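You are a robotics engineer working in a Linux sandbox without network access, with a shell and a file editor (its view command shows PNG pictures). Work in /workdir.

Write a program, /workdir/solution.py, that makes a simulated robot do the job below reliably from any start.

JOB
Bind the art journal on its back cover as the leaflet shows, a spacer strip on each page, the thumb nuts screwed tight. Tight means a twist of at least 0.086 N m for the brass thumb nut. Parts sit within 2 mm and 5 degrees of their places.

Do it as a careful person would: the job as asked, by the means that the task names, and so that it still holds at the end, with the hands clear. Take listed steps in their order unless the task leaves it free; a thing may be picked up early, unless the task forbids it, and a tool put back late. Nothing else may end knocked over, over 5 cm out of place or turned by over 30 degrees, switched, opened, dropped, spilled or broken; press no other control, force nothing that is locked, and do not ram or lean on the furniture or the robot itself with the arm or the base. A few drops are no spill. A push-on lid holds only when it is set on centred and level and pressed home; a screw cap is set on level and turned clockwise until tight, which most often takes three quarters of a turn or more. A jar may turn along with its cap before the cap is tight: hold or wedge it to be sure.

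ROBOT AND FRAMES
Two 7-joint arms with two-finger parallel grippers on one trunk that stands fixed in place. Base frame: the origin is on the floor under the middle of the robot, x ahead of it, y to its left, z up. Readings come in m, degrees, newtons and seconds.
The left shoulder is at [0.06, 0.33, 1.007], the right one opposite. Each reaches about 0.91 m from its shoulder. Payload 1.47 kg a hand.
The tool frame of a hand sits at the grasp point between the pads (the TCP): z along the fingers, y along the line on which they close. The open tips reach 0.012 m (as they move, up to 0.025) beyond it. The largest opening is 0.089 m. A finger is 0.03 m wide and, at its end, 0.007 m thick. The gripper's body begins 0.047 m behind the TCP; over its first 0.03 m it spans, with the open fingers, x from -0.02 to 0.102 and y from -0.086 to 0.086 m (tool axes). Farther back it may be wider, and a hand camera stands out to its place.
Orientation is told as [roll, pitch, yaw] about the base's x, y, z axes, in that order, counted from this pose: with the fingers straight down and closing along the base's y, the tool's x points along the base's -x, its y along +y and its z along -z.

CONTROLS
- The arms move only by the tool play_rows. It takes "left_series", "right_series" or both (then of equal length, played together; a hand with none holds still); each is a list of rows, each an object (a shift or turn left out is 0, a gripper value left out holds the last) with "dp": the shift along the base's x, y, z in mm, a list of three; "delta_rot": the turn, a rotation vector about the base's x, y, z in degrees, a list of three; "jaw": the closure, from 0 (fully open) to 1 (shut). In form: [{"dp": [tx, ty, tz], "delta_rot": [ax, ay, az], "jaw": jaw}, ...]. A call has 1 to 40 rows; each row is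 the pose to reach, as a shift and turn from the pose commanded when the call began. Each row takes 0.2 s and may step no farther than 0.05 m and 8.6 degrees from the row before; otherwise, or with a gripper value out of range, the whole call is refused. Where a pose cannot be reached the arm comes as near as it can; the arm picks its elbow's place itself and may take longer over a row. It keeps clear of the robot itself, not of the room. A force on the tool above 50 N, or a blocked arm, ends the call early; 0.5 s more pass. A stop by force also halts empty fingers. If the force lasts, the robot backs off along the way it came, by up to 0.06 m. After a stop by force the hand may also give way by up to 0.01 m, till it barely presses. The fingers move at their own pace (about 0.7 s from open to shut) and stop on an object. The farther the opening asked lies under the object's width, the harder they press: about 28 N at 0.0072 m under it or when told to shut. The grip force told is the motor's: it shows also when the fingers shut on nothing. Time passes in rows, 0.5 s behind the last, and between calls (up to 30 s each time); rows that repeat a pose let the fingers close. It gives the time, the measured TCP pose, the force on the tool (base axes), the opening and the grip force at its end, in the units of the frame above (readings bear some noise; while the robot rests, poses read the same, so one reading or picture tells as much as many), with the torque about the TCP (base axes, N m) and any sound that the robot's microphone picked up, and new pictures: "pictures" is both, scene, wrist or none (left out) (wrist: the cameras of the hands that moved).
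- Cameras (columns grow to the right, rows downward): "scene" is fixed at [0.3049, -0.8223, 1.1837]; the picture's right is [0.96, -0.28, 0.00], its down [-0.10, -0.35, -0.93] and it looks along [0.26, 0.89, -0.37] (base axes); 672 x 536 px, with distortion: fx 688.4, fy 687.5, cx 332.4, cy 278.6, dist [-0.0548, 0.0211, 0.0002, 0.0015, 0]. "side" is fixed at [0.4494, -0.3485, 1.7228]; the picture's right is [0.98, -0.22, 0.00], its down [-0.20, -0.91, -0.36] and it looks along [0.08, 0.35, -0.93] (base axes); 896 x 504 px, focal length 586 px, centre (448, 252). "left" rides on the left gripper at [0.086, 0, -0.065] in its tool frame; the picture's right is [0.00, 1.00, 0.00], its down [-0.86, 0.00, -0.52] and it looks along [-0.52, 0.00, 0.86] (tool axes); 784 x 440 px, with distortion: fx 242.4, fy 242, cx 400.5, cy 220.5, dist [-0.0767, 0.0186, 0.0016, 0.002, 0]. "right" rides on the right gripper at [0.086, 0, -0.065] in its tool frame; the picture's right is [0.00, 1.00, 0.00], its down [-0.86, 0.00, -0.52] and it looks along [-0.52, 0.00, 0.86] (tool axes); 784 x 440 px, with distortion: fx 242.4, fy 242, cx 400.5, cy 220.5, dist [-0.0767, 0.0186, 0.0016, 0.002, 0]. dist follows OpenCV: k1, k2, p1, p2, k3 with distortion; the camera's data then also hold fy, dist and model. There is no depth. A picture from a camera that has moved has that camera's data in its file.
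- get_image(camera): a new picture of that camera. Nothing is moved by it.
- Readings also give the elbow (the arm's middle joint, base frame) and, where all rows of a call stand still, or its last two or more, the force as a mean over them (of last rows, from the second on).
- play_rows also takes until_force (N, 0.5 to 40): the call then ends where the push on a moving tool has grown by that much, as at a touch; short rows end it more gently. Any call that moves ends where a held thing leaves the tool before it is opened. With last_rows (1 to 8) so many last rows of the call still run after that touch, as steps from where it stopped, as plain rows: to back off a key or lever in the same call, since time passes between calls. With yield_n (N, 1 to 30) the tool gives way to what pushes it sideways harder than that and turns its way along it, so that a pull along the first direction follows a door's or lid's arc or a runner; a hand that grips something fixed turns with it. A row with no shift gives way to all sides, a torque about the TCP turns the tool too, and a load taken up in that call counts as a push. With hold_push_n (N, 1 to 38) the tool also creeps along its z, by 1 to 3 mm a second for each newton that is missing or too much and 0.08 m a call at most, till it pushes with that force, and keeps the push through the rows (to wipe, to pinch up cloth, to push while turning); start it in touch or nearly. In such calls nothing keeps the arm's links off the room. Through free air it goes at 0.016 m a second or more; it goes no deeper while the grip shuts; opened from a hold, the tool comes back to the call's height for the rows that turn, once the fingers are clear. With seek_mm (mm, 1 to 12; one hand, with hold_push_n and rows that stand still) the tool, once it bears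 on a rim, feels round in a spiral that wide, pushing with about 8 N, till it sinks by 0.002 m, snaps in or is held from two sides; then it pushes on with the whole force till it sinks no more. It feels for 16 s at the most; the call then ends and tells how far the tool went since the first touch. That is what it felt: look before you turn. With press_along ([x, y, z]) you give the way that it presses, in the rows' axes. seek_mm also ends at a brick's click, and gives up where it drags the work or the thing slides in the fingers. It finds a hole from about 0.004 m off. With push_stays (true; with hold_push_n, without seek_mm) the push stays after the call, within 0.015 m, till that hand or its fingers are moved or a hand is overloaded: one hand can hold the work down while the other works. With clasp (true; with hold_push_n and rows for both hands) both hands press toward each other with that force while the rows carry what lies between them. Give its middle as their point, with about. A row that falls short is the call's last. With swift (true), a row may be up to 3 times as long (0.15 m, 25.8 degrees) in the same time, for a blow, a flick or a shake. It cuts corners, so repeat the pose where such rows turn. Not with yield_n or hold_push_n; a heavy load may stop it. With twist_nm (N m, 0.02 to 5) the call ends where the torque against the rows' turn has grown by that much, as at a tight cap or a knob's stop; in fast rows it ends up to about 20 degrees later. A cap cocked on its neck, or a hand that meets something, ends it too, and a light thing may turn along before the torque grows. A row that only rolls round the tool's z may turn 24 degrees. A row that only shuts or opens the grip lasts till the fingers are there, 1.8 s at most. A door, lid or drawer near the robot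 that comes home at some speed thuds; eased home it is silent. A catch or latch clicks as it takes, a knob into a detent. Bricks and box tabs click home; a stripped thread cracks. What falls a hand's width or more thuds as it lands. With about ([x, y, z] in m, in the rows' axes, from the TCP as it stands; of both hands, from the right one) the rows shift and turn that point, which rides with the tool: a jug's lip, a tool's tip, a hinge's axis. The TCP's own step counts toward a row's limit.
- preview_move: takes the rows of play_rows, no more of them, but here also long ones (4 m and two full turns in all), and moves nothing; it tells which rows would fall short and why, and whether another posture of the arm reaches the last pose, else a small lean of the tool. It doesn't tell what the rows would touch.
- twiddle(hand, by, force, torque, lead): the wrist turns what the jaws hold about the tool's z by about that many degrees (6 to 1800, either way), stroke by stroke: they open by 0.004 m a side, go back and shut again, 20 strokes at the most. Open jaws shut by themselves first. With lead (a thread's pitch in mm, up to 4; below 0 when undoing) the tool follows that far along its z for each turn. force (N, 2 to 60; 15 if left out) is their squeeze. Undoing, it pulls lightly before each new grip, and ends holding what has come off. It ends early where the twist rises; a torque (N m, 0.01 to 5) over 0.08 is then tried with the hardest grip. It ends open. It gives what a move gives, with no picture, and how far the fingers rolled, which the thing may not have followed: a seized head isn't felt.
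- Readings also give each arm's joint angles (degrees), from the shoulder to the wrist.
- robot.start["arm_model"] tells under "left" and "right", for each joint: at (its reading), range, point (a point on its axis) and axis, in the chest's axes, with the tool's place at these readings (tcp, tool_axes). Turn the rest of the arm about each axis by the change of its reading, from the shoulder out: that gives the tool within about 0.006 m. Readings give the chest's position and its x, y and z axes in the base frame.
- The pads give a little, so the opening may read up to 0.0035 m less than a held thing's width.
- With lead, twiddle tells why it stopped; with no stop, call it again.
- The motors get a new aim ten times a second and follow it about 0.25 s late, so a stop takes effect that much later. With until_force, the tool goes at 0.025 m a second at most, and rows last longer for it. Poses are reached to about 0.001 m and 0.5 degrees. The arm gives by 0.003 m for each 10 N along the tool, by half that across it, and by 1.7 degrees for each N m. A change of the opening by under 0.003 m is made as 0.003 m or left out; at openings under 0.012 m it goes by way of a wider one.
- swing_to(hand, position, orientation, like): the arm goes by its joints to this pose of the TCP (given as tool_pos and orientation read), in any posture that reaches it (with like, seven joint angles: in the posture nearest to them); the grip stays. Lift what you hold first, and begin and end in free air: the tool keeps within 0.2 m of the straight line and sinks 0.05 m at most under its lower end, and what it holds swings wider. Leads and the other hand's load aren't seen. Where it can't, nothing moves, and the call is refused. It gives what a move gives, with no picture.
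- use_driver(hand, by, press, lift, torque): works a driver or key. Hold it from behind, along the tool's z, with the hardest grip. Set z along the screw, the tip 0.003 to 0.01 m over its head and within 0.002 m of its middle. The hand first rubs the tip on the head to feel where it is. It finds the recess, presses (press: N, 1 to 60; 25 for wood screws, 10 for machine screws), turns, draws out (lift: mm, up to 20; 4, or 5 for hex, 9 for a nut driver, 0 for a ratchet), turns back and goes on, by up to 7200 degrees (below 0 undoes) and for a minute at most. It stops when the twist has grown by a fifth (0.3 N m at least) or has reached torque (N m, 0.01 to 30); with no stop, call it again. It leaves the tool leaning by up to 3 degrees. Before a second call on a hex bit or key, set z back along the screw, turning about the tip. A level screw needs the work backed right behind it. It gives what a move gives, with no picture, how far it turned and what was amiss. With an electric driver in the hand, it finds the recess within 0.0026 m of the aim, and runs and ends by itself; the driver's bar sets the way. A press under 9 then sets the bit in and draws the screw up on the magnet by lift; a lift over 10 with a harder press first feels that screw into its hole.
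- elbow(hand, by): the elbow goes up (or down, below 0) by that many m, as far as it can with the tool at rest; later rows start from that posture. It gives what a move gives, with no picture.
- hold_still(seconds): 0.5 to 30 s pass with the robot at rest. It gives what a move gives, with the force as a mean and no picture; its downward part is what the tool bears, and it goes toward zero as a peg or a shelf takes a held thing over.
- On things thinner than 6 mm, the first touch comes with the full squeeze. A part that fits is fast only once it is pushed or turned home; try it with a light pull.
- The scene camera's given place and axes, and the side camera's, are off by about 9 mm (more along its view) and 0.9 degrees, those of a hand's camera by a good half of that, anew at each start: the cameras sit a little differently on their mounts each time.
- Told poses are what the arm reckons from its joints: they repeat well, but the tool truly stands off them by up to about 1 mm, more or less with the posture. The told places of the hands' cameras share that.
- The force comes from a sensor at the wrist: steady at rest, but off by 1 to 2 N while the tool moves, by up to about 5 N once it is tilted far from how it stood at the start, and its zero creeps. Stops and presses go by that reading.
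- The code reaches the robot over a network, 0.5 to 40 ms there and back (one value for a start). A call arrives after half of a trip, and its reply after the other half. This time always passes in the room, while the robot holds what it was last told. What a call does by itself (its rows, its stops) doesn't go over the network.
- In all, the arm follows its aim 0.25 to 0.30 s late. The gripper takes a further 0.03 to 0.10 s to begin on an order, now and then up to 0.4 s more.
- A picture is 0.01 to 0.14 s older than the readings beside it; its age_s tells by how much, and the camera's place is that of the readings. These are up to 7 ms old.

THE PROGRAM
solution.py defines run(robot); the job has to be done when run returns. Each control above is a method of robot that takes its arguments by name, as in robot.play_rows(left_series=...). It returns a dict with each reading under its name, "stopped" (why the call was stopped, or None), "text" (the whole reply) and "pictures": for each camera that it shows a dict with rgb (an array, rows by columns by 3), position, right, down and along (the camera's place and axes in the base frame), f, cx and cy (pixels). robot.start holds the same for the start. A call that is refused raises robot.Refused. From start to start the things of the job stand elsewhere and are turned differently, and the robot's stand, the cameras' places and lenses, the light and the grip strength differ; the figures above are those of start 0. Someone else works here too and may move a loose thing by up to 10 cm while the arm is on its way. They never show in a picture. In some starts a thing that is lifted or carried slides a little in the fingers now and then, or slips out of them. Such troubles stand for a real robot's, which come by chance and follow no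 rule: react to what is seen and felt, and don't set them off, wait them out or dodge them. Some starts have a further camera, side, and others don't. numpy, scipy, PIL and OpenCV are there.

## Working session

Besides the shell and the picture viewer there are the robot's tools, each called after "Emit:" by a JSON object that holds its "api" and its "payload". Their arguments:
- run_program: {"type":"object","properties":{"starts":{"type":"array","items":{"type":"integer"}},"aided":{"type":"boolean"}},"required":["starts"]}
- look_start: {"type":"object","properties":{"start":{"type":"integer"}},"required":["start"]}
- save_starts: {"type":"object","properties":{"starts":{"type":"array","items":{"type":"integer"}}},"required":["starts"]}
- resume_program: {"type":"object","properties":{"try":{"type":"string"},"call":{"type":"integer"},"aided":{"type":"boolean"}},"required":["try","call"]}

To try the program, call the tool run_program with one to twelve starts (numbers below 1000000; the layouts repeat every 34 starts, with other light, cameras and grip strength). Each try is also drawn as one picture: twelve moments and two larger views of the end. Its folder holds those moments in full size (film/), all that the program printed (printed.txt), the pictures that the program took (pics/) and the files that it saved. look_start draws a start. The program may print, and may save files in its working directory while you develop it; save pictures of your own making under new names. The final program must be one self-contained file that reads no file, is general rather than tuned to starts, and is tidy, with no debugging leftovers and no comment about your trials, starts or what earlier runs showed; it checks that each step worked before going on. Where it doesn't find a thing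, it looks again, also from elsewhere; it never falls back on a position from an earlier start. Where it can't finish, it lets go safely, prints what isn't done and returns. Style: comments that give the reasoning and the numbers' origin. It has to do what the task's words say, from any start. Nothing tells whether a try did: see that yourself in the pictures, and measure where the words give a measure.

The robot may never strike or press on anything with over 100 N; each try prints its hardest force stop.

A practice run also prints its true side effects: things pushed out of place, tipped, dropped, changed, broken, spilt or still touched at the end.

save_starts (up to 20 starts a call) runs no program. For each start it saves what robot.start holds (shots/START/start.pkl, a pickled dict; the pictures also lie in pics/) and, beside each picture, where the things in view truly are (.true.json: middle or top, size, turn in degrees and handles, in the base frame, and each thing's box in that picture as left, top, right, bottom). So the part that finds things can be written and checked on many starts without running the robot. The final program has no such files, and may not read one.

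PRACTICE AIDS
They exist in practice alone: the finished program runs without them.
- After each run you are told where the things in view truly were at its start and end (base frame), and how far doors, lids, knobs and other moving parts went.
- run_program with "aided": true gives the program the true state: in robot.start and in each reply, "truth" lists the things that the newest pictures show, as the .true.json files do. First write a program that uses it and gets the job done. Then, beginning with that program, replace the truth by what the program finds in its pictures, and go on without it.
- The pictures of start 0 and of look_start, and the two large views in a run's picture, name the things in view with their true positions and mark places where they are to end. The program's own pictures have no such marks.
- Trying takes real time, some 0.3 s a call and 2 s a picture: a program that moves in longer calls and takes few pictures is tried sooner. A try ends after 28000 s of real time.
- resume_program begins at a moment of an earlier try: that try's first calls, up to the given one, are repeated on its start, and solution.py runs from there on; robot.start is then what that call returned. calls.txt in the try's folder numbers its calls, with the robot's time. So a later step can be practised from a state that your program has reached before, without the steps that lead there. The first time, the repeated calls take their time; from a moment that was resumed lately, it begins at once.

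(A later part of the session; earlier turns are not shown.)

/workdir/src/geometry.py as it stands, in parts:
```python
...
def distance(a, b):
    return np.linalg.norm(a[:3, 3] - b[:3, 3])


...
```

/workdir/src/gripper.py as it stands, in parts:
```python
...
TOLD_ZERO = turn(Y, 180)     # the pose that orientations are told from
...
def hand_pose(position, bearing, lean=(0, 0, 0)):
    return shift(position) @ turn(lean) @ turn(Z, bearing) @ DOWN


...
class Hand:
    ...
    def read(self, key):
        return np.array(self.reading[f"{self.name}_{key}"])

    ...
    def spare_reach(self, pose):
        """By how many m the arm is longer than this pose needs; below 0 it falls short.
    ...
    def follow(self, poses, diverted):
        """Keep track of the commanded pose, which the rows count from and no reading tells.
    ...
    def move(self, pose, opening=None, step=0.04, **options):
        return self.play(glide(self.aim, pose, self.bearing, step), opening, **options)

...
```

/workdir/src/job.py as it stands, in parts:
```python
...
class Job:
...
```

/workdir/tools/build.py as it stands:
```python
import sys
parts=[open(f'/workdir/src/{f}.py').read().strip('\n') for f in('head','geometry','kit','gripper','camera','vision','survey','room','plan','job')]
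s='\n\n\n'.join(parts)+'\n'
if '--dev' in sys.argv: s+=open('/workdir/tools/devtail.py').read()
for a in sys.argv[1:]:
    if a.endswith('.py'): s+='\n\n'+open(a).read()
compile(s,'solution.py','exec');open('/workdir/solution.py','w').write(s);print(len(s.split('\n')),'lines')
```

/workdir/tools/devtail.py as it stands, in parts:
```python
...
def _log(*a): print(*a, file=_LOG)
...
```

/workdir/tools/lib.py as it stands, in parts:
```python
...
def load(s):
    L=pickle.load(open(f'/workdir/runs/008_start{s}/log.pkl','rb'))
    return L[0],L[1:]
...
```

```bash
cd /workdir && cat src/job.py tools/devtail.py
```

```text
# ---------------------------------------------------------------------------------------------
# The job.
# ---------------------------------------------------------------------------------------------
# Places from which the left hand looks over its half of the bench (the right one mirrors them):
# TCP from the bench's middle, bearing, lean. The wide spread of bearings settles the camera's mount.
LOOKOUTS = (((-0.07, 0.16, 0.17), -120, (0, -12)), ((-0.04, 0.20, 0.115), -135, (0, 0)),
            ((-0.06, 0.15, 0.115), -90, (0, 0)), ((-0.06, 0.23, 0.115), -60, (-18, 0)),
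            ((-0.06, 0.20, 0.115), 0, (0, -18)), ((-0.06, 0.20, 0.115), 90, (0, 0)))
# Where to try next if a hole misses its post: it takes the tip within 1.4 mm.
SECOND_TRIES = [np.zeros(3)] * 2 + list(circle(0.0015, 0, 6))
TIGHT = 0.18   # N m: twice what is asked, since the wrist's sensor wavers by some 0.03 while it turns


class Setback(Exception):
    """Something did not come off; looking again may mend it."""


class Job:
    def __init__(self, robot):
        self.robot = robot
        self.hands = [Hand(robot, "right"), Hand(robot, "left")]
        self.hand = None      # the hand that is over the bench
        self.room = None
        self.loose, self.stack = [], []

    # ----- Finding the things -----

    def first_look(self):
        pictures = self.robot.start["pictures"]
        views = [View(pictures[name]) for name in ("scene", "side") if name in pictures]
        views += [hand.view(pictures[hand.name]) for hand in self.hands]
        for outward in (0.0, 0.1, None):
            bench = find_bench(views)
            if bench is not None or outward is None:
                return bench
            for hand in self.hands:
                hand.move(shift(0.02, outward * hand.side, 0.06) @ hand.aim)
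                views.append(hand.look())

    def look_round(self, hand, middle, aside):
        self.call(hand)
        views = []
        for place, bearing, (roll, pitch) in LOOKOUTS:
            place = middle + np.multiply(np.add(place, aside), (1, hand.side, 1))
            hand.move(hand_pose(place, bearing * hand.side, (roll * hand.side, pitch, 0)), WIDEST)
            views.append(hand.look())
        return views

    def survey(self):
        bench = self.first_look()
        if bench is None:
            raise Setback("the kit was not found")
        views, spots = {hand: [] for hand in self.hands}, {}
        for aside in ((0, 0, 0), (-0.01, 0.09, 0.01), (-0.03, -0.08, 0.03)):
            for hand in self.hands:
                views[hand] += self.look_round(hand, bench[:3, 3], aside)
                if hand not in spots and (calibrated := calibrate(views[hand])):
                    hand.mount, spots[hand] = calibrated
                    for view in views[hand]:
                        view.remount(hand.mount)
            if len(spots) == 2 and self.take_stock(sum(views.values(), []), np.vstack(list(spots.values())), bench):
                return
        raise Setback("not all of the kit was found")

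    def take_stock(self, views, spots, bench):
        plane = shift(*bench[:2, 3], find_level(spots, bench)) @ turn(Z, -90)
        score, pose = search(views, BACK, plane, (0.1, 0.1), swing=45, cell=0.002)[0]
        pose = level(fit_outline(views, BACK, pose, (0.003, 0.003, 0.0005, 0.1, 0.1, 2)).pose)
        back, bench = Part(BACK, spine_side(views, BACK, pose)), pose @ turn(Z, 90)
        leaflet = find_leaflet(spots, bench)
        self.stack, self.loose = [back], []
        for kind in dict.fromkeys(STEPS):
            found = find_parts(views, kind, bench, self.stack + self.loose)[:STEPS.count(kind)]
            self.loose += [Part(kind, spine_side(views, kind, self.refined(views, kind, pose))) for _, pose in found]
        if score < 0.3 or leaflet is None or len(self.loose) < len(STEPS):
            return False
        self.room = Room(views, bench, leaflet)
        return True

    @staticmethod
    def refined(views, kind, pose):
        showing = [view for view in views if view.share(kind.tint, apply(pose, circle(kind.width / 3, kind.thick))) > 0.2]
        near = sorted(showing or views, key=lambda view: np.linalg.norm(view.origin - pose[:3, 3]))[:4]
        fit = fit_outline(near, kind, pose, (0.004, 0.004, 0.004, 0.1, 0.1, 2))
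        return level(fit.pose) if is_sure(fit) else pose

    def locate(self, part, views):
        """Find a loose part in close views: where it was, else wherever it may have been put."""
        others = [other for other in self.stack + self.loose if other is not part]
        above_rests = part.pose[2, 3] - self.room.level
        for half, drops in ((0.008, [0.0]), (0.12, above_rests + np.array([0, REST, REST + BOARD]))):
            for fit in see_near(views, part.kind, part.pose, half, drops):
                if is_sure(fit) and not any(o.kind is part.kind and covers(o.kind, o.pose, fit.pose[:3, 3]) for o in others):
                    pose = fit.pose if tilt(fit.pose) > 2 else level(fit.pose)
                    moved = distance(pose, part.pose)
                    part.pose = pose if half < 0.01 else spine_side(views, part.kind, pose)
                    if half > 0.01 or moved > 0.008:
                        raise Setback(f"the {part.kind.name} has moved")
                    return
        self.seek(part)

    def seek(self, part):
        """Look over the whole bench for a part that is lost."""
        others = [other for other in self.stack + self.loose if other is not part]
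        for aside in ((0, 0, 0), (-0.01, 0.09, 0.01), (-0.03, -0.08, 0.03)):
            views = sum((self.look_round(hand, self.room.bench[:3, 3], aside) for hand in self.hands), [])
            for _, pose in find_parts(views, part.kind, self.room.bench, others):
                part.pose = spine_side(views, part.kind, self.refined(views, part.kind, pose))
                raise Setback(f"the {part.kind.name} had to be looked for")
        raise Setback(f"the {part.kind.name} is lost")

    def see_book(self):
        """Measure the book by its top sheets, with the hand that is to work on it: it has play in
        its brackets, and each arm has its own small errors. Tells whether they lie as they should."""
        view = self.hand.look()
        sheets = [part for part in self.stack if not part.kind.round]
        # A strip is too narrow to tell its own height, so the page under it comes first.
        sheets = sheets[-2:] if sheets[-1].kind is STRIP else sheets[-1:]
        moved, places, sure = np.eye(4), [], False
        for sheet, slack in zip(sheets, (0.002, 0.001)):
            fit = see_stacked(view, sheet.kind, moved @ sheet.pose, slack)
            sure = is_sure(fit) and tilt(fit.pose) < 4 and distance(fit.pose, sheet.pose) < 0.005
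            if sure:
                moved = level(fit.pose) @ invert(sheet.pose)
                places.append(moved @ self.stack[0].pose)
        if sure:
            moved = level(np.mean(places, axis=0)) @ invert(self.stack[0].pose)
            for part in self.stack:
                part.pose = moved @ part.pose
        return sure

    def seat(self, kind, post):
        """Where the next part is to lie."""
        height = sum(part.kind.thick for part in self.stack if not part.kind.round) + (WASHER.thick if kind is NUT else 0)
        return self.stack[0].pose @ shift(post, BACK.spine - kind.spine, height)

    # ----- Moving about -----

    def call(self, hand):
        """One hand works at a time; the other waits out of its way."""
        if self.hand is not hand:
            self.park()
        self.hand = hand

    def park(self):
        if self.hand:
            if self.room:
                self.travel(self.hand.parking, WIDEST)
            self.hand.move(self.hand.parking, WIDEST)
            self.hand = None

    def travel(self, goal, opening=None, load=np.empty((0, 3))):
        """Go up to cruising height and over to above the goal. `load` are a held part's corners in the tool frame."""
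        hand = self.hand
        points = np.vstack([hand_points(hand.opening), hand_points(opening or hand.opening), load])
        up = self.room.cruising(hand.aim, points)
        stopped = hand.move(up, step=0.015) if distance(up, hand.aim) > 0.002 else None
        stopped = stopped or hand.play(self.room.way(hand, goal, points), opening)
        if stopped:
            raise Setback(f"the {hand.name} arm was stopped: {stopped}")

    # ----- The steps -----

    def pick(self, part, grasp):
        """Look at the part from above and from close by, and take it. Returns its pose in the tool frame."""
        hand, grip, kind = grasp.hand, grasp.grip, part.kind
        heights = self.room.heights(self.stack + self.loose, part, 0.002)
        self.travel(settle(self.room, heights, part, grip, grasp.facing)[0], grip.opening)
        views = [hand.look()]
        self.locate(part, views)
        hand.move(shift(0, 0, kind.thick + 0.016) @ settle(self.room, heights, part, grip, grasp.facing)[0], step=0.02)
        self.locate(part, views + [hand.look()])
        pose, raised = settle(self.room, heights, part, grip, grasp.facing)
        if kind.thick + grip.below - raised < 0.0035:
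            # On a bare top the pads get hold only with their very tips, so the top is felt for.
            hand.move(shift(0, 0, -0.006) @ pose, step=0.0015, until_force=3)
            hand.rise(tip_length(kind.width) - tip_length(grip.opening) + 0.0002)
        elif hand.move(pose, step=0.003, until_force=5):
            raise Setback(f"the fingers met something beside the {kind.name}")
        hand.set_jaws(0.0)
        if not kind.width - 0.0035 < hand.read("gripper_width") < kind.width + 0.002:
            hand.set_jaws(grip.opening)
            raise Setback(f"the {kind.name} was not gripped")
        # The pads draw the part onto their middle line; along them it stays where it was seen.
        along, _, up = (invert(hand.measured @ invert(grip.pose)) @ part.pose)[:3, 3]
        return invert(grip.pose) @ shift(along, 0, up)

    def carry(self, part, grasp, hold):
        """Bring the part over its seat and see how it lies in the fingers now."""
        hand = grasp.hand
        try:
            self.travel(grasp.seat @ turn(Z, grasp.facing) @ invert(hold), load=apply(hold, body_of(part.kind)))
            view = hand.look()
        finally:
            part.pose = hand.measured @ hold
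        if hand.read("gripper_width") < part.kind.width - 0.0035:
            raise Setback(f"the {part.kind.name} slipped from the fingers")
        part.pose = see_held(view, grasp.grip, part.pose).pose
        return invert(hand.measured) @ part.pose

    def put_back(self, part, place):
        """If the part is still in the hand, lay it down where it came from."""
        hand = self.hand
        if hand.opening == 0 and hand.read("gripper_width") > part.kind.width - 0.0035:
            hold = invert(hand.measured) @ part.pose
            self.travel(place @ invert(hold), load=apply(hold, body_of(part.kind)))
            hand.move(place @ invert(hold), step=0.003, until_force=4)
            part.pose = place
        hand.set_jaws(part.kind.width + 0.012)

    def thread(self, part, grasp, hold):
        """Lower a sheet or a washer over the posts and let go of it on the stack."""
        hand, kind = grasp.hand, part.kind
        tips, shoulders = self.stack[0].pose[2, 3] - grasp.seat[2, 3] + np.array([POST_TOP, SHOULDER])
        for miss in SECOND_TRIES:
            hold = self.carry(part, grasp, hold)
            seated = grasp.seat @ turn(Z, grasp.facing) @ shift(miss) @ invert(hold)
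            hand.move(shift(0, 0, tips + 0.003) @ seated, step=0.01)
            above = hand.sink(seated, 3)
            if above < tips - 0.0025:
                break
        else:
            raise Setback(f"the {kind.name} did not go over the posts")
        # The holes clear the shoulders by half a mm only, so a sheet that stops there is worked past them.
        for _ in range(3):
            if kind.round or above < shoulders - 0.0025:
                break
            hand.rub()
            above = hand.sink(seated, 4)
        # The fingertips reach below the part, so it slides the last few mm by its own weight.
        hand.set_jaws(kind.width + 0.012)
        part.pose = grasp.seat

    def press_home(self, washer, grasp):
        """A washer is let go above the post's shoulder and may hang on it, 2.3 mm too high. Feel its
        top against the cover with the fingertips astride the post, and rub it down if it does."""
        hand = grasp.hand

        def feel(pose):
            hand.sink(shift(0, 0, -0.012) @ pose, 3)
            return apply(hand.measured, hand_bodies(hand.opening)[0])[:, 2].min()

        cover = feel(hand.aim)
        astride = hand.aim.copy()
        astride[:2, 3] += (washer.pose[:3, 3] - apply(hand.aim, np.array([-0.014 * np.sign(grasp.grip.roll), 0, tip_length(0.01)])))[:2]
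        astride[2, 3] += 0.008
        hand.rise(0.008)
        hand.move(astride, 0.010)
        for _ in range(4):
            if feel(astride) - cover < WASHER.thick + 0.001:
                return
            hand.rub()
            hand.move(astride)
        raise Setback("the washer hangs on its post")

    def screw(self, part, grasp, hold):
        """Set a nut on its post and turn it down until it is tight."""
        hand = grasp.hand
        tips = self.stack[0].pose[2, 3] + POST_TOP - grasp.seat[2, 3]
        hold = self.carry(part, grasp, hold)
        seated = grasp.seat @ turn(Z, grasp.facing) @ invert(hold)

        def sink(aside):
            hand.move(shift(aside + (tips + 0.003) * Z) @ seated, step=0.01)
            hand.move(shift(aside + (tips - NUT_SINKS - 0.003) * Z) @ seated, step=0.001, until_force=3)
            return hand.measured[2, 3]

        # The hole is out of sight, so it is felt: the nut sinks lower there than with its rim on the tip.
        rim = sink(0.0055 * seated[:3, 1])
        for miss in SECOND_TRIES + list(circle(0.003, 0, 12)):
            hand.rise(0.004)
            if rim - sink(miss) > NUT_SINKS / 2:
                break
        else:
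            raise Setback("the nut did not go onto its post")
        axis = level(hand.measured @ hold)
        hand.play(self.stroke(axis, invert(axis) @ hand.aim, 60), hold_push_n=3, press_along=[0, 0, -1])
        hand.set_jaws(NUT.width + 0.010)
        part.pose = shift(*axis[:2, 3], grasp.seat[2, 3])
        self.tighten(part)

    @staticmethod
    def stroke(axis, grip, degrees, start=0):
        """The poses of a hand that turns a nut clockwise by so many degrees."""
        return [axis @ turn(Z, start - by) @ grip for by in np.linspace(0, degrees, int(np.ceil(abs(degrees) / 8)) + 1)[1:]]

    def tighten(self, part):
        hand = self.hand
        grip, start, sweep = choose_stroke(hand, self.room, part.pose)
        axis = shift(0, 0, 0.0015) @ part.pose
        self.travel(axis @ turn(Z, start) @ grip.pose, NUT.width + 0.010)
        if hand.move(axis @ turn(Z, start) @ grip.pose, step=0.004, until_force=5):
            raise Setback("the fingers met something beside the nut")
        turned = 0
        while turned < 10 * 360:
            hand.set_jaws(0.0)
            if not NUT.width - 0.0035 < hand.read("gripper_width") < NUT.width + 0.002:
                raise Setback("the nut is not on its post")
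            before, stops = hand.bearing, 0
            while stops < 3 and before - hand.bearing < sweep - 5:
                done = before - hand.bearing
                stopped = hand.play(self.stroke(axis, grip.pose, sweep - done, start - done), twist_nm=TIGHT)
                stops = stops + 1 if stopped and before - hand.bearing < done + 15 else int(bool(stopped))
            turned += before - hand.bearing
            hand.set_jaws(NUT.width + 0.010)
            if stops == 3:
                return
            done = before - hand.bearing
            hand.play(self.stroke(axis, grip.pose, -done, start - done))
        raise Setback("the nut does not get tight")

    def add(self, kind, post):
        """Put the nearest part of a kind on the stack."""
        for attempt in range(4):
            try:
                hand = self.hand or self.hands[0]
                parts = sorted((part for part in self.loose if part.kind is kind), key=lambda part: np.linalg.norm(part.pose[:3, 3] - hand.shoulder))
                part = parts[0]
                grasp = choose_grasp(self.hands, self.room, self.stack + self.loose, part, self.seat(kind, post), self.hand)
                if grasp is None:
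                    raise Setback(f"the {kind.name} cannot be reached")
                self.call(grasp.hand)
                self.travel(grasp.seat @ turn(Z, grasp.facing) @ grasp.grip.pose, WIDEST)
                before = self.seat(kind, post)
                if not self.see_book():
                    raise Setback("the book was not seen clearly")
                grasp = grasp._replace(seat=self.seat(kind, post) @ invert(before) @ grasp.seat)
                hold = self.pick(part, grasp)
                taken_from = part.pose
                try:
                    (self.screw if kind is NUT else self.thread)(part, grasp, hold)
                except Setback:
                    self.put_back(part, taken_from)
                    raise
                if kind is WASHER:
                    self.press_home(part, grasp)
                self.stack.append(part)
                self.travel(self.hand.aim, WIDEST)
                if not self.see_book():
                    self.stack.pop()
                    raise Setback(f"the {kind.name} does not lie flat on the book")
                self.loose.remove(part)
                return
            except Setback as setback:
                print(f"{setback}; trying again")
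        raise Setback(f"the {kind.name} could not be put on")


def run(robot):
    job = Job(robot)
    try:
        job.survey()
        for number, kind in enumerate(STEPS):
            job.add(kind, POSTS[number % 2] if kind.round else 0.0)
        print("The journal is bound.")
    except (Setback, robot.Refused) as trouble:
        print(f"Not done: {trouble}")
    job.park()


# ===== DEV TAIL (not in the final program) =====
import pickle as _pk, time as _tm, traceback as _tb, sys as _sys
_LOG = open('log.txt', 'w', buffering=1) if not globals().get('_REPLAY') else _sys.stdout
_REC = []; _TRUTH = [None]; _NPIC = [0]
def _f(v, k=1000, d=1): return '(' + ' '.join('%.*f' % (d, x * k) for x in np.ravel(v)) + ')'
def _log(*a): print(*a, file=_LOG)
def _pz(p): return _f(p[:3, 3]) + ' yaw %.1f tip %s' % (azimuth(p[:3, 0]), _f(np.degrees(np.arcsin(p[2, :2])), 1))
def _tr(kind, pose):
    key = {'washer': 'cream washer', 'thumb nut': 'brass thumb nut'}.get(kind.name, kind.name)
    T = [t for t in _TRUTH[0] or [] if t['name'] == key]
    if not T: return ''
    t = min(T, key=lambda t: np.linalg.norm(np.array(t['centre']) - pose[:3, 3]))
    return ' TRUE %s z %s yaw %s tilt %s' % (_f(t['centre'][:2], d=0), _f(t['foot_top_z'], d=0), t['yaw'], t['tilt'])
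class _Rec:
    def __init__(s, robot): s._r = robot; s.start = robot.start; s.Refused = robot.Refused; s.keep('start', {}, robot.start)
    def keep(s, name, kw, r):
        q = dict(r); q['pictures'] = {n: {k: v for k, v in p.items() if k != 'rgb'} for n, p in (r.get('pictures') or {}).items()}
        _REC.append((name, kw, q))
        if r.get('truth') is not None: _TRUTH[0] = r['truth']
    def __getattr__(s, name):
        def call(**kw):
            r = getattr(s._r, name)(**kw); s.keep(name, kw, r)
            if name == 'get_image': _NPIC[0] += 1; _log('  #%d pic %d %s' % (len(_REC) - 1, _NPIC[0], kw['camera']))
            elif name != 'hold_still':
                h = kw.get('hand') or ('left' if 'left_series' in kw else 'right'); rows = kw.get(h + '_series', [])
                extra = [l for l in r['text'].split('\n') if not l.startswith(('left', 'right', 'time', 'chest', 'stopped'))]
                _log('  #%d t%.0f %s n%d %s %s F%s Tz%.2f w%.1f %s %s' % (len(_REC) - 1, r['time'], h[0], len(rows), ' '.join('%s=%s' % (k[:5], v) for k, v in kw.items() if not k.endswith('series')), _f(r[h + '_tool_pos']), _f(r[h + '_wrist_force'], 1), r[h + '_wrist_torque'][2], r[h + '_gripper_width'] * 1000, ('STOP ' + r['stopped'][:75]) if r['stopped'] else '', extra or ''))
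            return r
        return call
def _wrap(name, show, owner=None):
    old = getattr(owner, name) if owner else globals()[name]
    def new(*a, **k):
        r = old(*a, **k); show(r, *a, **k); return r
    setattr(owner, name, new) if owner else globals().__setitem__(name, new)
_wrap('fit_outline', lambda r, v, kind, *a, **k: _log('    fit', kind.name, len(v), _pz(r.pose), 'sup', _f(r.support, 1, 2), 'b%.2f' % r.bias, _tr(kind, r.pose)))
_wrap('choose_grasp', lambda r, hands, room, parts, part, *a, **k: _log('== %s %s' % (part.kind.name, _pz(part.pose)), r and '%s roll %.0f pitch %.0f off %.0f h%.0f facing %s' % (r.hand.name, np.degrees(np.arcsin(r.grip.pose[2, 0])), np.degrees(np.arcsin(r.grip.pose[2, 1])), r.grip.offset * 1000, r.grip.handicap, r.facing), 'cpu %.0f wall %.0f' % (_tm.process_time(), _tm.time() - _T0)))
_wrap('choose_stroke', lambda r, *a, **k: _log('    stroke', r[0].handicap, r[1:]))
_wrap('calibrate', lambda r, *a, **k: _log('    mount', r and (_f(r[0]), len(r[1]))))
_wrap('find_bench', lambda r, *a, **k: _log('    bench', None if r is None else _pz(r)))
_wrap('carry', lambda r, job, part, grasp, hold: _log('    hold change', _pz(invert(hold) @ r), 'vs grip', _pz(grasp.grip.pose @ r), 'seat', _pz(grasp.seat)), Job)
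_wrap('sink', lambda r, *a: _log('    left %.1f' % (r * 1000)), Hand)
_oi = Setback.__init__
def _ni(s, *a): _oi(s, *a); _log('!! SETBACK', *a)
Setback.__init__ = _ni
_run = run; _T0 = _tm.time()
def run(robot):
    try: _run(_Rec(robot))
    except Exception: _log(_tb.format_exc()); print(_tb.format_exc()[-600:])
    finally:
        _log('END cpu %.0f wall %.0f' % (_tm.process_time(), _tm.time() - _T0))
        if not globals().get('_REPLAY'): _pk.dump(_REC, open('rec.pkl', 'wb'))
```

```bash
cd /workdir && cat tools/replay.py tools/lib.py tools/x2.py && cat > /tmp/j.py <<'E'
import pickle,sys,numpy as np
for s in (0,5,19,22):
    R=pickle.load(open(f'/workdir/runs/012_start{s}/rec.pkl','rb'))
    print('start',s)
    for h in('left','right'):
        seen=0
        print(h,'start',R[0][2][h+'_joint angles'],R[0][2][h+'_elbow'])
        for n,k,r in R[1:]:
            if n=='play_rows' and h+'_series' in k and r[h+'_tool_pos'][2]>1.0 and seen<2:
                print('  ',np.round(r[h+'_tool_pos'],2),r[h+'_joint angles'],r[h+'_elbow']);seen+=1
m=R[0][2]['arm_model']['right'];print({k:np.round(v,2).tolist() for k,v in m.items()})
E
python3 /tmp/j.py
```

```text
"""usage: replay.py RUNDIR [own]  : run src (or the run's own solution) against the recorded replies"""
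import pickle,glob,sys,os,cv2
def load_run(d):
    d=d if os.path.exists(d) else glob.glob(f'/workdir/runs/{d}*')[0]
    R=pickle.load(open(d+'/rec.pkl','rb'));files=sorted(glob.glob(d+'/pics/*.png'),key=lambda f:int(os.path.basename(f).split('_')[0]));later=[f for f in files if not os.path.basename(f).startswith('000_')]
    for i,(n,kw,r) in enumerate(R):
        for cam,p in r['pictures'].items(): p['file']=f'{d}/pics/000_{cam}.png' if i==0 else later.pop(0)
    return R
def pixels(r):
    for p in r['pictures'].values(): p['rgb']=cv2.imread(p['file'])[:,:,::-1].copy()
    return r
class Done(BaseException): pass
class Fake:
    class Refused(Exception): pass
    def __init__(s,R): s.R=R;s.i=0;s.start=pixels(R[0][2])
    def __getattr__(s,name):
        def call(**kw):
            s.i+=1
            if s.i>=len(s.R) or s.R[s.i][0]!=name: raise Done(f'diverged at {s.i}: {name}')
            return pixels(s.R[s.i][2])
        return call
if __name__=='__main__':
    R=load_run(sys.argv[1]);_REPLAY=True
    exec(open('/workdir/tools/lib.py').read());exec(open('/workdir/tools/devtail.py').read())
    try: run(Fake(R))
    except Done as e: print(e)
import pickle,sys,time,glob,os,json
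for f in ('head','geometry','kit','gripper','camera','vision','survey','room','plan','job'):
    if os.path.exists(f'/workdir/src/{f}.py'): exec(compile(open(f'/workdir/src/{f}.py').read(),f'/workdir/src/{f}.py','exec'))
np.set_printoptions(suppress=True,linewidth=200,precision=3)
STARTS=[0,5,8,11,17,19,22,23,29,31]
KINDS={'blue page':BLUE,'yellow page':YELLOW,'green page':GREEN,'pink page':PINK,'spacer strip':STRIP,'front cover':FRONT,'back cover':BACK,'cream washer':WASHER,'brass thumb nut':NUT}
def load(s):
    L=pickle.load(open(f'/workdir/runs/008_start{s}/log.pkl','rb'))
    return L[0],L[1:]
def toolpose(st,n):
    T=shift(st[n+'_tool_pos']);T[:3,:3]=Rot.from_euler('xyz',st[n+'_orientation'],degrees=True).as_matrix()@np.diag([-1.,1,-1]);return T
def mkview(p,mount,st=None,n=None):
    st=st or p['state'];n=n or p['cam'];v=View(p)
    if n in('left','right'):
        v.tool=toolpose(st,n);v.bodies=[apply(v.tool,b) for b in hand_bodies(st[n+'_gripper_width'])];v.remount(np.zeros(6) if mount is None else mount)
    v.state=st;v.cam=n;return v
def mounts(): return pickle.load(open('/workdir/view/mounts.pkl','rb'))
def views(s,n=None):
    info,P=load(s);M=mounts()
    return info,[mkview(p,M[s,p['cam']][0]) for p in P if not n or p['cam']==n]
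def truth(s):
    th={}
    for f in glob.glob(f'/workdir/shots/{s%34}/pics/*.true.json'):
        for t in json.load(open(f))['things']: th[(t['name'],tuple(t['centre']))]=t
    return list(th.values())
def tpose(t): return shift(*t['centre'][:2],t['foot_top_z'][0])@turn(Z,t['yaw'])
def draw(v,items,scale=2,pad=25,gamma=.7):
    im=cv2.resize((255*(v.rgb[:,:,::-1]/255.)**gamma).astype(np.uint8),None,fx=scale,fy=scale,interpolation=cv2.INTER_CUBIC);allp=[]
    for kind,pose,col in items:
        uv=(v.project(apply(pose,edges_of(kind,pose,v,kind is WASHER)[0]))+.5)*scale-.5;allp.append(uv)
        for q in uv[::1 if not kind.round else 2].round().astype(int):
            if 0<=q[0]<im.shape[1] and 0<=q[1]<im.shape[0]: im[q[1],q[0]]=col;im[q[1],max(q[0]-1,0)]=col
    if pad is None: return im
    uv=np.vstack(allp);a=np.maximum(uv.min(0)-pad*scale,0).astype(int);b=(uv.max(0)+pad*scale).astype(int)
    return im[a[1]:b[1],a[0]:b[0]]
def sheet(ims,cols,out='/workdir/view/m.png'):
    ims=[i if i.ndim==3 else cv2.cvtColor(i,cv2.COLOR_GRAY2BGR) for i in ims]
    h=max(i.shape[0] for i in ims)+2;w=max(i.shape[1] for i in ims)+2;M=np.zeros(((len(ims)+cols-1)//cols*h,cols*w,3),np.uint8)
    for k,i in enumerate(ims): M[k//cols*h:k//cols*h+i.shape[0],k%cols*w:k%cols*w+i.shape[1]]=i
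    cv2.imwrite(out,M)
def _run(robot):
    job=Job(robot);R,L=job.hands
    T=robot.start['truth'];g=[t for t in T if t['name']=='pink page'][0];B=np.array([g['centre'][0]+.022,g['centre'][1]-.236,.757])
    def tr(name,p):
        c=[t for t in _TRUTH[0] if name in t['name']]
        return min(c,key=lambda t:np.linalg.norm(np.array(t['centre'])-p)) if c else None
    seq=[(L,'blue',BLUE,-106,236,.0055),(L,'strip',STRIP,-76,76,.0055),(L,'pink',PINK,-22,236,.0055),(L,'strip',STRIP,-120,76,.0055),(R,'yellow',YELLOW,-22,-236,.0055),(R,'strip',STRIP,-76,-76,.0055),(R,'washer',WASHER,-106,-205,.0055),(R,'washer',WASHER,-106,-265,.001)]
    for hand,name,kind,x,y,below in seq:
        job.call(hand)
        p=B+[x/1e3,y/1e3,0];at=lambda p,z:hand_pose(p+[0,0,z-below+tip_length(kind.width)],-90*hand.side)
        hand.move(at(p,.06),kind.width+.014);hand.look();t=tr(name,p)
        if t is None or np.linalg.norm(np.array(t['centre'])-p)>.005: _log('EVENT moved',name,t);continue
        hand.move(at(p,.015));hand.move(at(p,0),step=.003,until_force=5);hand.set_jaws(0)
        _log('EVENT grip',name,hand.read('gripper_width'))
        st=hand.rise(.06,step=.015)
        for goal in (B,p):
            st=st or hand.move(at(goal,.06))
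            v=hand.look();q=hand.measured[:3,3]-[0,0,tip_length(kind.width)-below];t=tr(name,q)
            if st: _log('EVENT slip',name,st[:22],_f(q-B),t and (_f(t['centre']-B),t['tilt'],t['yaw']));break
            f=see_held(v,Grip(kind,0),shift(q)@turn(Z,-90))
            _log('EVENT held',name,'true',_f([*(t['centre'][:2]-q[:2]),np.mean(t['foot_top_z'])-(kind.thick+(.003 if kind in PAGES else 0))/2-q[2]]),t['tilt'])
        if st: hand.set_jaws(.089);hand.look();continue
        hand.move(at(p,.012),step=.02);st=hand.move(at(p,0),step=.003,until_force=3);hand.set_jaws(kind.width+.012);hand.rise(.06)
        if st and 'left the' in st: _log('EVENT slip down',name)
    hand.reading=robot.get_image(camera='scene')
start 0
left start [39.8, -11.4, -13.1, 121.5, -2.8, 69.6, -152.1] [0.0618, 0.344, 1.3039]
   [0.39 0.39 1.01] [13.5, -29.7, -19.8, 136.3, -10.1, 72.2, -90.6] [-0.0351, 0.3709, 1.2859]
   [0.39 0.39 1.01] [13.5, -29.7, -19.8, 136.3, -10.1, 72.2, -90.6] [-0.0351, 0.3709, 1.2859]
right start [77.1, -38.0, -45.9, 127.2, -26.5, 82.2, -138.1] [0.063, -0.4859, 1.26]
   [ 0.39 -0.39  1.01] [128.9, 34.3, -147.0, 135.9, 18.6, 74.4, -118.2] [0.0021, -0.2119, 1.2739]
   [ 0.39 -0.39  1.01] [81.3, -75.2, -52.5, 130.6, -53.0, 106.5, -47.4] [0.0591, -0.608, 1.113]
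start 5
left start [40.0, -12.9, -13.6, 118.6, -3.1, 73.9, -152.4] [0.056, 0.3491, 1.304]
   [0.39 0.39 1.01] [57.8, -50.3, -49.8, 133.9, -36.0, 84.9, -65.8] [-0.014, 0.5242, 1.2197]
   [0.39 0.39 1.01] [58.0, -50.0, -49.8, 133.8, -36.1, 85.0, -65.9] [-0.014, 0.5229, 1.2209]
right start [-79.8, -22.3, 65.5, 116.8, 21.1, 74.0, 157.8] [0.091, -0.232, 1.2861]
   [ 0.39 -0.39  1.01] [-28.4, -29.2, 15.0, 136.8, 7.8, 71.3, -107.6] [-0.0202, -0.2711, 1.2879]
   [ 0.39 -0.39  1.01] [-23.9, -28.4, 11.2, 136.5, 5.7, 71.4, -106.0] [-0.022, -0.2828, 1.289]
start 19
left start [40.0, -12.8, -13.2, 113.3, -3.0, 79.2, -152.3] [0.0559, 0.3491, 1.3041]
   [0.39 0.39 1.01] [56.7, -49.1, -49.3, 134.0, -35.2, 84.1, -66.4] [-0.0159, 0.5182, 1.2249]
   [0.39 0.39 1.01] [56.9, -48.8, -49.4, 133.9, -35.1, 84.2, -66.5] [-0.0151, 0.5178, 1.2261]
right start [84.3, -37.9, -58.5, 126.8, -32.5, 77.6, -140.1] [0.0892, -0.4921, 1.2551]
   [ 0.39 -0.39  1.01] [62.2, -53.9, -51.3, 133.3, -39.2, 87.9, -62.3] [-0.0049, -0.541, 1.2059]
   [ 0.39 -0.39  1.01] [90.5, -86.8, -49.3, 129.4, -58.8, 117.6, -41.1] [0.1029, -0.6199, 1.0581]
start 22
left start [46.1, -33.9, -24.5, 122.4, -13.4, 89.0, -154.5] [-0.0099, 0.4339, 1.277]
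   [0.39 0.39 1.01] [22.9, -32.1, -27.5, 136.6, -14.6, 73.0, -86.8] [-0.0381, 0.3979, 1.28]
   [0.39 0.39 1.01] [23.0, -31.7, -27.4, 136.2, -14.5, 73.1, -86.8] [-0.036, 0.3971, 1.281]
right start [18.0, 1.0, 9.3, 102.7, -0.2, 76.3, -152.6] [0.112, -0.304, 1.2989]
   [ 0.39 -0.39  1.01] [36.8, -37.0, -37.5, 135.8, -22.3, 75.9, -79.3] [-0.0351, -0.4409, 1.2661]
   [ 0.39 -0.39  1.01] [37.3, -37.0, -38.1, 135.5, -22.1, 76.2, -79.2] [-0.0341, -0.4431, 1.2661]Traceback (most recent call last):
  File "/tmp/j.py", line 11, in <module>
    m=R[0][2]['arm_model']['right'];print({k:np.round(v,2).tolist() for k,v in m.items()})
                                             ~~~~~~~~^^^^^
    return _wrapfunc(a, 'round', decimals=decimals, out=out)
    return _wrapit(obj, method, *args, **kwds)
    result = getattr(arr, method)(*args, **kwds)
numpy._core._exceptions._UFuncOutputCastingError: Cannot cast ufunc 'multiply' output from dtype('float64') to dtype('bool') with casting rule 'same_kind'
```

```bash
cd /workdir && cat > tools/x4.py <<'E'
def _run(robot):
    job=Job(robot);R,L=job.hands
    T=robot.start['truth'];g=[t for t in T if t['name']=='pink page'][0];B=np.array([g['centre'][0]+.022,g['centre'][1]-.236,.757])
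    for h in job.hands:
        h.parking=hand_pose(h.shoulder+(0.42,0.14*h.side,-0.06),-90*h.side)
        o=Rot.from_matrix((h.parking@TOLD_ZERO)[:3,:3]).as_euler('xyz',degrees=True)
        _log('J0',h.name,h.read('joint angles'))
        try: h.reading=robot.swing_to(hand=h.name,position=list(h.parking[:3,3]),orientation=list(o),like=[15,0,0,100,0,80,-90])
        except robot.Refused as e: _log('refused',e)
        h.follow([h.parking],True);h.bearing=-90*h.side
        _log('J1',h.name,h.read('joint angles'),h.reading['text'][:0])
    for rep in range(2):
      for h in job.hands:
        for p,b,lean in (((-.07,.16,.17),-120,(0,-12,0)),((-.06,.20,.115),90,(0,0,0)),((-.106,.265,.09),-90,(0,0,0)),((-.106,-.076,.09),-90,(0,0,0)),((0,0,.09),-90,(20,0,0))):
            goal=hand_pose(B+np.multiply(p,(1,h.side,1)),b*h.side,np.multiply(lean,(h.side,1,1)))
            if h.spare_reach(goal)<0: continue
            h.move(goal);_log('J',h.name,p,h.read('joint angles'),'short %.1f spare %.0f'%(1000*distance(goal,h.measured),1000*h.spare_reach(goal)))
        h.move(h.parking);_log('JP',h.name,h.read('joint angles'))
E
python3 tools/build.py --dev tools/x4.py
```

```text
1298 lines
```

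Emit:
{"api": "run_program", "payload": {"starts": [19,0,5], "aided": true}}

```text
start 19: the program ran to its end; ended at 90 s after 22 calls; force stops 0; side effects: none; picture: runs/013_start19/film.png
truly, at the start (base frame, m): blue page middle [0.592, 0.161, 0.76], turned -90.0 degrees; spacer strip middle [0.578, 0.001, 0.758], turned -90.0 degrees; yellow page middle [0.676, -0.311, 0.76], turned -90.0 degrees; spacer strip middle [0.578, -0.151, 0.758], turned -90.0 degrees; green page middle [0.76, 0.161, 0.76], turned -90.0 degrees; spacer strip middle [0.622, 0.001, 0.758], turned -90.0 degrees; pink page middle [0.676, 0.161, 0.76], turned -90.0 degrees; spacer strip middle [0.622, -0.151, 0.758], turned -90.0 degrees; front cover middle [0.76, -0.311, 0.758], turned -90.0 degrees; cream washer middle [0.592, -0.28, 0.758], turned -90.0 degrees; cream washer middle [0.592, -0.34, 0.758], turned -90.0 degrees; brass thumb nut middle [0.756, -0.005, 0.755], turned 96.0 degrees; brass thumb nut middle [0.764, -0.058, 0.755], turned 30.0 degrees; letter y block middle [0.641, -0.453, 0.762], turned -90.0 degrees; binding board middle [0.676, -0.075, 0.75], turned -90.0 degrees; back cover middle [0.698, -0.075, 0.776], turned -90.0 degrees
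truly, at the end (base frame, m): blue page middle [0.592, 0.161, 0.76], turned -90.0 degrees; spacer strip middle [0.578, 0.001, 0.758], turned -90.0 degrees; yellow page middle [0.676, -0.311, 0.76], turned -90.0 degrees; spacer strip middle [0.578, -0.151, 0.758], turned -90.0 degrees; green page middle [0.76, 0.161, 0.76], turned -90.0 degrees; spacer strip middle [0.622, 0.001, 0.758], turned -90.0 degrees; pink page middle [0.676, 0.161, 0.76], turned -90.0 degrees; spacer strip middle [0.622, -0.151, 0.758], turned -90.0 degrees; front cover middle [0.76, -0.311, 0.758], turned -90.0 degrees; cream washer middle [0.592, -0.28, 0.758], turned -90.0 degrees; cream washer middle [0.592, -0.34, 0.758], turned -90.0 degrees; brass thumb nut middle [0.756, -0.005, 0.755], turned 96.0 degrees; brass thumb nut middle [0.764, -0.058, 0.755], turned 30.0 degrees; letter y block middle [0.641, -0.453, 0.762], turned -90.0 degrees; letter k block middle [0.641, -0.501, 0.762], turned -90.0 degrees; letter u block middle [0.641, -0.549, 0.762], turned -90.0 degrees

start 0: the program ran to its end; ended at 88 s after 24 calls; force stops 0; side effects: none; picture: runs/013_start0/film.png
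truly, at the start (base frame, m): blue page middle [0.542, 0.211, 0.76], turned -90.0 degrees; spacer strip middle [0.528, 0.051, 0.758], turned -90.0 degrees; yellow page middle [0.626, -0.261, 0.76], turned -90.0 degrees; spacer strip middle [0.528, -0.101, 0.758], turned -90.0 degrees; green page middle [0.71, 0.211, 0.76], turned -90.0 degrees; spacer strip middle [0.572, 0.051, 0.758], turned -90.0 degrees; pink page middle [0.626, 0.211, 0.76], turned -90.0 degrees; spacer strip middle [0.572, -0.101, 0.758], turned -90.0 degrees; front cover middle [0.71, -0.261, 0.758], turned -90.0 degrees; cream washer middle [0.542, -0.23, 0.758], turned -90.0 degrees; cream washer middle [0.542, -0.29, 0.758], turned -90.0 degrees; brass thumb nut middle [0.717, -0.012, 0.755], turned -136.0 degrees; brass thumb nut middle [0.572, -0.326, 0.755], turned 106.0 degrees; binding board middle [0.626, -0.025, 0.75], turned -90.0 degrees; back cover middle [0.648, -0.025, 0.776], turned -90.0 degrees; letter y block middle [0.591, -0.403, 0.762], turned -90.0 degrees
truly, at the end (base frame, m): blue page middle [0.542, 0.211, 0.76], turned -90.0 degrees; spacer strip middle [0.528, 0.051, 0.758], turned -90.0 degrees; yellow page middle [0.626, -0.261, 0.76], turned -90.0 degrees; spacer strip middle [0.528, -0.101, 0.758], turned -90.0 degrees; green page middle [0.71, 0.211, 0.76], turned -90.0 degrees; spacer strip middle [0.572, 0.051, 0.758], turned -90.0 degrees; pink page middle [0.626, 0.211, 0.76], turned -90.0 degrees; spacer strip middle [0.572, -0.101, 0.758], turned -90.0 degrees; front cover middle [0.71, -0.261, 0.758], turned -90.0 degrees; cream washer middle [0.542, -0.23, 0.758], turned -90.0 degrees; cream washer middle [0.542, -0.29, 0.758], turned -90.0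 degrees; brass thumb nut middle [0.717, -0.012, 0.755], turned -136.0 degrees; brass thumb nut middle [0.572, -0.326, 0.755], turned 106.0 degrees; letter k block middle [0.591, -0.451, 0.762], turned -90.0 degrees; letter u block middle [0.591, -0.499, 0.762], turned -90.0 degrees; letter y block middle [0.591, -0.403, 0.762], turned -90.0 degrees

start 5: the program ran to its end; ended at 86 s after 22 calls; force stops 0; side effects: none; picture: runs/013_start5/film.png
truly, at the start (base frame, m): blue page middle [0.592, 0.111, 0.76], turned -90.0 degrees; spacer strip middle [0.578, -0.049, 0.758], turned -90.0 degrees; yellow page middle [0.676, -0.361, 0.76], turned -90.0 degrees; spacer strip middle [0.578, -0.201, 0.758], turned -90.0 degrees; green page middle [0.76, 0.111, 0.76], turned -90.0 degrees; spacer strip middle [0.622, -0.049, 0.758], turned -90.0 degrees; pink page middle [0.676, 0.111, 0.76], turned -90.0 degrees; spacer strip middle [0.622, -0.201, 0.758], turned -90.0 degrees; front cover middle [0.76, -0.361, 0.758], turned -90.0 degrees; cream washer middle [0.592, -0.33, 0.758], turned -90.0 degrees; cream washer middle [0.592, -0.39, 0.758], turned -90.0 degrees; brass thumb nut middle [0.547, -0.154, 0.746], turned -91.0 degrees; brass thumb nut middle [0.769, -0.147, 0.755], turned -82.0 degrees; letter y block middle [0.641, -0.503, 0.762], turned -90.0 degrees; letter k block middle [0.641, -0.551, 0.762], turned -90.0 degrees; letter e block middle [0.696, -0.503, 0.762], turned -90.0 degrees
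truly, at the end (base frame, m): blue page middle [0.592, 0.111, 0.76], turned -90.0 degrees; spacer strip middle [0.578, -0.049, 0.758], turned -90.0 degrees; yellow page middle [0.676, -0.361, 0.76], turned -90.0 degrees; spacer strip middle [0.578, -0.201, 0.758], turned -90.0 degrees; green page middle [0.76, 0.111, 0.76], turned -90.0 degrees; spacer strip middle [0.622, -0.049, 0.758], turned -90.0 degrees; pink page middle [0.676, 0.111, 0.76], turned -90.0 degrees; spacer strip middle [0.622, -0.201, 0.758], turned -90.0 degrees; front cover middle [0.76, -0.361, 0.758], turned -90.0 degrees; cream washer middle [0.592, -0.33, 0.758], turned -90.0 degrees; cream washer middle [0.592, -0.39, 0.758], turned -90.0 degrees; brass thumb nut middle [0.547, -0.154, 0.746], turned -91.0 degrees; brass thumb nut middle [0.769, -0.147, 0.755], turned -82.0 degrees; letter y block middle [0.641, -0.503, 0.762], turned -90.0 degrees; letter k block middle [0.641, -0.551, 0.762], turned -90.0 degrees; letter u block middle [0.641, -0.599, 0.762], turned -90.0 degrees
```

```bash
cd /workdir && for s in 19 0 5; do echo == $s; grep -E '^(J|refused|Trace)' runs/013_start$s/log.txt | head -14; grep -E '^JP' runs/013_start$s/log.txt | tail -2; done; head -3 runs/013_start5/log.txt
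```

```text
== 19
J0 right [  84.3  -37.9  -58.5  126.8  -32.5   77.6 -140.1]
J1 right [  -6.2   -3.9  -11.9  124.6   -1.    59.2 -107.5] 
J0 left [  40.   -12.8  -13.2  113.3   -3.    79.2 -152.3]
J1 left [  -6.5   -3.9  -11.7  124.8   -0.8   59.  -107.7] 
J right (-0.07, 0.16, 0.17) [   8.3   14.3    2.   109.5   -3.6   44.4 -107.7] short 0.8 spare 175
J right (-0.06, 0.2, 0.115) [ 27.1  29.  -25.9  97.   14.2  57.5  86.3] short 0.7 spare 132
J right (-0.106, 0.265, 0.09) [ -3.2  19.9   2.4 112.   -1.   48.  -90.5] short 0.6 spare 185
J right (-0.106, -0.076, 0.09) [ 25.7  37.4   8.2  84.7  -6.   58.4 -54.5] short 0.5 spare 92
JP right [  -8.2   -3.9  -10.   124.7   -0.7   59.3 -107.9]
J left (-0.07, 0.16, 0.17) [ 17.6  22.9   8.3  96.7 -10.9  50.4 -88.7] short 2.0 spare 130
J left (-0.06, 0.2, 0.115) [ 37.   34.8 -22.8  87.3  14.7  60.8 100.7] short 0.8 spare 100
J left (-0.106, 0.265, 0.09) [  7.8  23.3   7.7 107.   -4.   50.1 -72.7] short 0.6 spare 167
J left (-0.106, -0.076, 0.09) [ 39.3  66.4   9.   33.7  -8.8  80.2 -45.5] short 2.0 spare 2
JP left [  -8.2   -4.1  -10.   125.    -0.9   58.8 -107.7]
JP right [  -5.1   -3.7  -12.9  124.5   -1.1   59.3 -107.6]
JP left [  -3.5   -3.9  -14.6  124.5   -1.2   59.3 -107.5]
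== 0
J0 right [  77.1  -38.   -45.9  127.2  -26.5   82.2 -138.1]
J1 right [  -9.9   -3.8   -8.4  124.6   -0.6   59.2 -107.9] 
J0 left [  39.8  -11.4  -13.1  121.5   -2.8   69.6 -152.1]
J1 left [  -3.8   -3.9  -14.1  124.6   -1.4   59.2 -107.1] 
J right (-0.07, 0.16, 0.17) [  8.3   7.8   8.8 117.9  -6.9  43.2 -98.5] short 1.0 spare 210
J right (-0.06, 0.2, 0.115) [ 23.1  19.4 -13.1 108.7   5.4  52.6  97.6] short 0.3 spare 173
J right (-0.106, 0.265, 0.09) [ -2.1  11.9   7.1 123.6  -2.1  44.3 -84. ] short 0.6 spare 232
J right (-0.106, -0.076, 0.09) [ 28.2  35.4  12.9  88.7  -9.   56.9 -46.4] short 1.4 spare 103
J right (0, 0, 0.09) [ 31.7  60.    3.8  44.9 -19.5  86.9 -53.1] short 0.8 spare 12
JP right [  -8.4   -4.   -10.   124.8   -0.6   59.  -108.1]
J left (-0.07, 0.16, 0.17) [ 16.2  10.4   5.8 114.3  -7.7  44.3 -93. ] short 1.8 spare 193
J left (-0.06, 0.2, 0.115) [ 32.   21.7 -17.4 105.8   7.7  53.7 101.2] short 0.7 spare 162
J left (-0.106, 0.265, 0.09) [  5.7  13.    5.1 122.   -1.6  45.1 -78.1] short 0.5 spare 226
J left (-0.106, -0.076, 0.09) [ 33.2  42.2  12.4  77.2  -9.6  61.7 -43.1] short 0.2 spare 72
JP right [  -7.6   -4.2  -10.7  125.    -0.6   58.9 -108.2]
JP left [  -7.9   -3.9  -10.3  124.6   -0.7   59.3 -107.8]
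== 5
J0 right [-79.8 -22.3  65.5 116.8  21.1  74.  157.8]
J1 right [-1.510e+01 -3.800e+00 -3.400e+00  1.246e+02 -1.000e-01  5.920e+01
J0 left [  40.   -12.9  -13.6  118.6   -3.1   73.9 -152.4]
J1 left [  -7.4   -3.9  -10.8  124.7   -0.8   59.1 -107.9] 
J right (-0.07, 0.16, 0.17) [   3.6   13.3    1.5  110.8   -2.3   44.2 -113.3] short 1.2 spare 181
J right (-0.06, 0.2, 0.115) [ 22.2  28.3 -25.9  97.9  14.5  57.2  81.2] short 0.5 spare 135
J right (-0.106, 0.265, 0.09) [ -6.5  20.5   0.2 111.1  -0.2  48.3 -96.3] short 1.0 spare 181
J right (-0.106, -0.076, 0.09) [ 21.8  32.5   7.5  92.6  -5.2  55.2 -58.7] short 0.8 spare 116
J right (0, 0, 0.09) [ 24.7  57.6  -1.2  49.8 -17.3  81.4 -62.1] short 0.5 spare 18
JP right [  -7.6   -3.9  -10.8  124.7   -0.5   59.1 -108. ]
J left (-0.07, 0.16, 0.17) [ 20.6  27.5  10.5  89.9 -13.6  53.3 -83.1] short 1.6 spare 108
J left (-0.06, 0.2, 0.115) [ 39.6  38.5 -21.7  81.2  14.7  63.1 105.6] short 0.8 spare 82
J left (-0.106, 0.265, 0.09) [ 12.8  25.6   7.8 103.7  -4.3  50.9 -67.3] short 0.9 spare 152
JP left [ -11.    -3.9   -7.3  124.8   -0.5   58.9 -108. ]
JP right [  -4.8   -4.1  -13.5  124.8   -0.8   59.  -107.9]
JP left [ -11.2   -4.    -7.2  124.9   -0.4   58.9 -108.2]
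J0 right [-79.8 -22.3  65.5 116.8  21.1  74.  157.8]
  #1 t6 r n0 hand=right posit=[np.float64(0.48), np.float64(-0.47000000000000003), np.float64(0.9469999999999998)] orien=[np.float64(0.0), np.float64(0.0), np.float64(-90.0)] like=[15, 0, 0, 100, 0, 80, -90] (479.7 -470.4 947.2) F(0.1 -0.1 0.1) Tz0.00 w88.7  
J1 right [-1.510e+01 -3.800e+00 -3.400e+00  1.246e+02 -1.000e-01  5.920e+01
```

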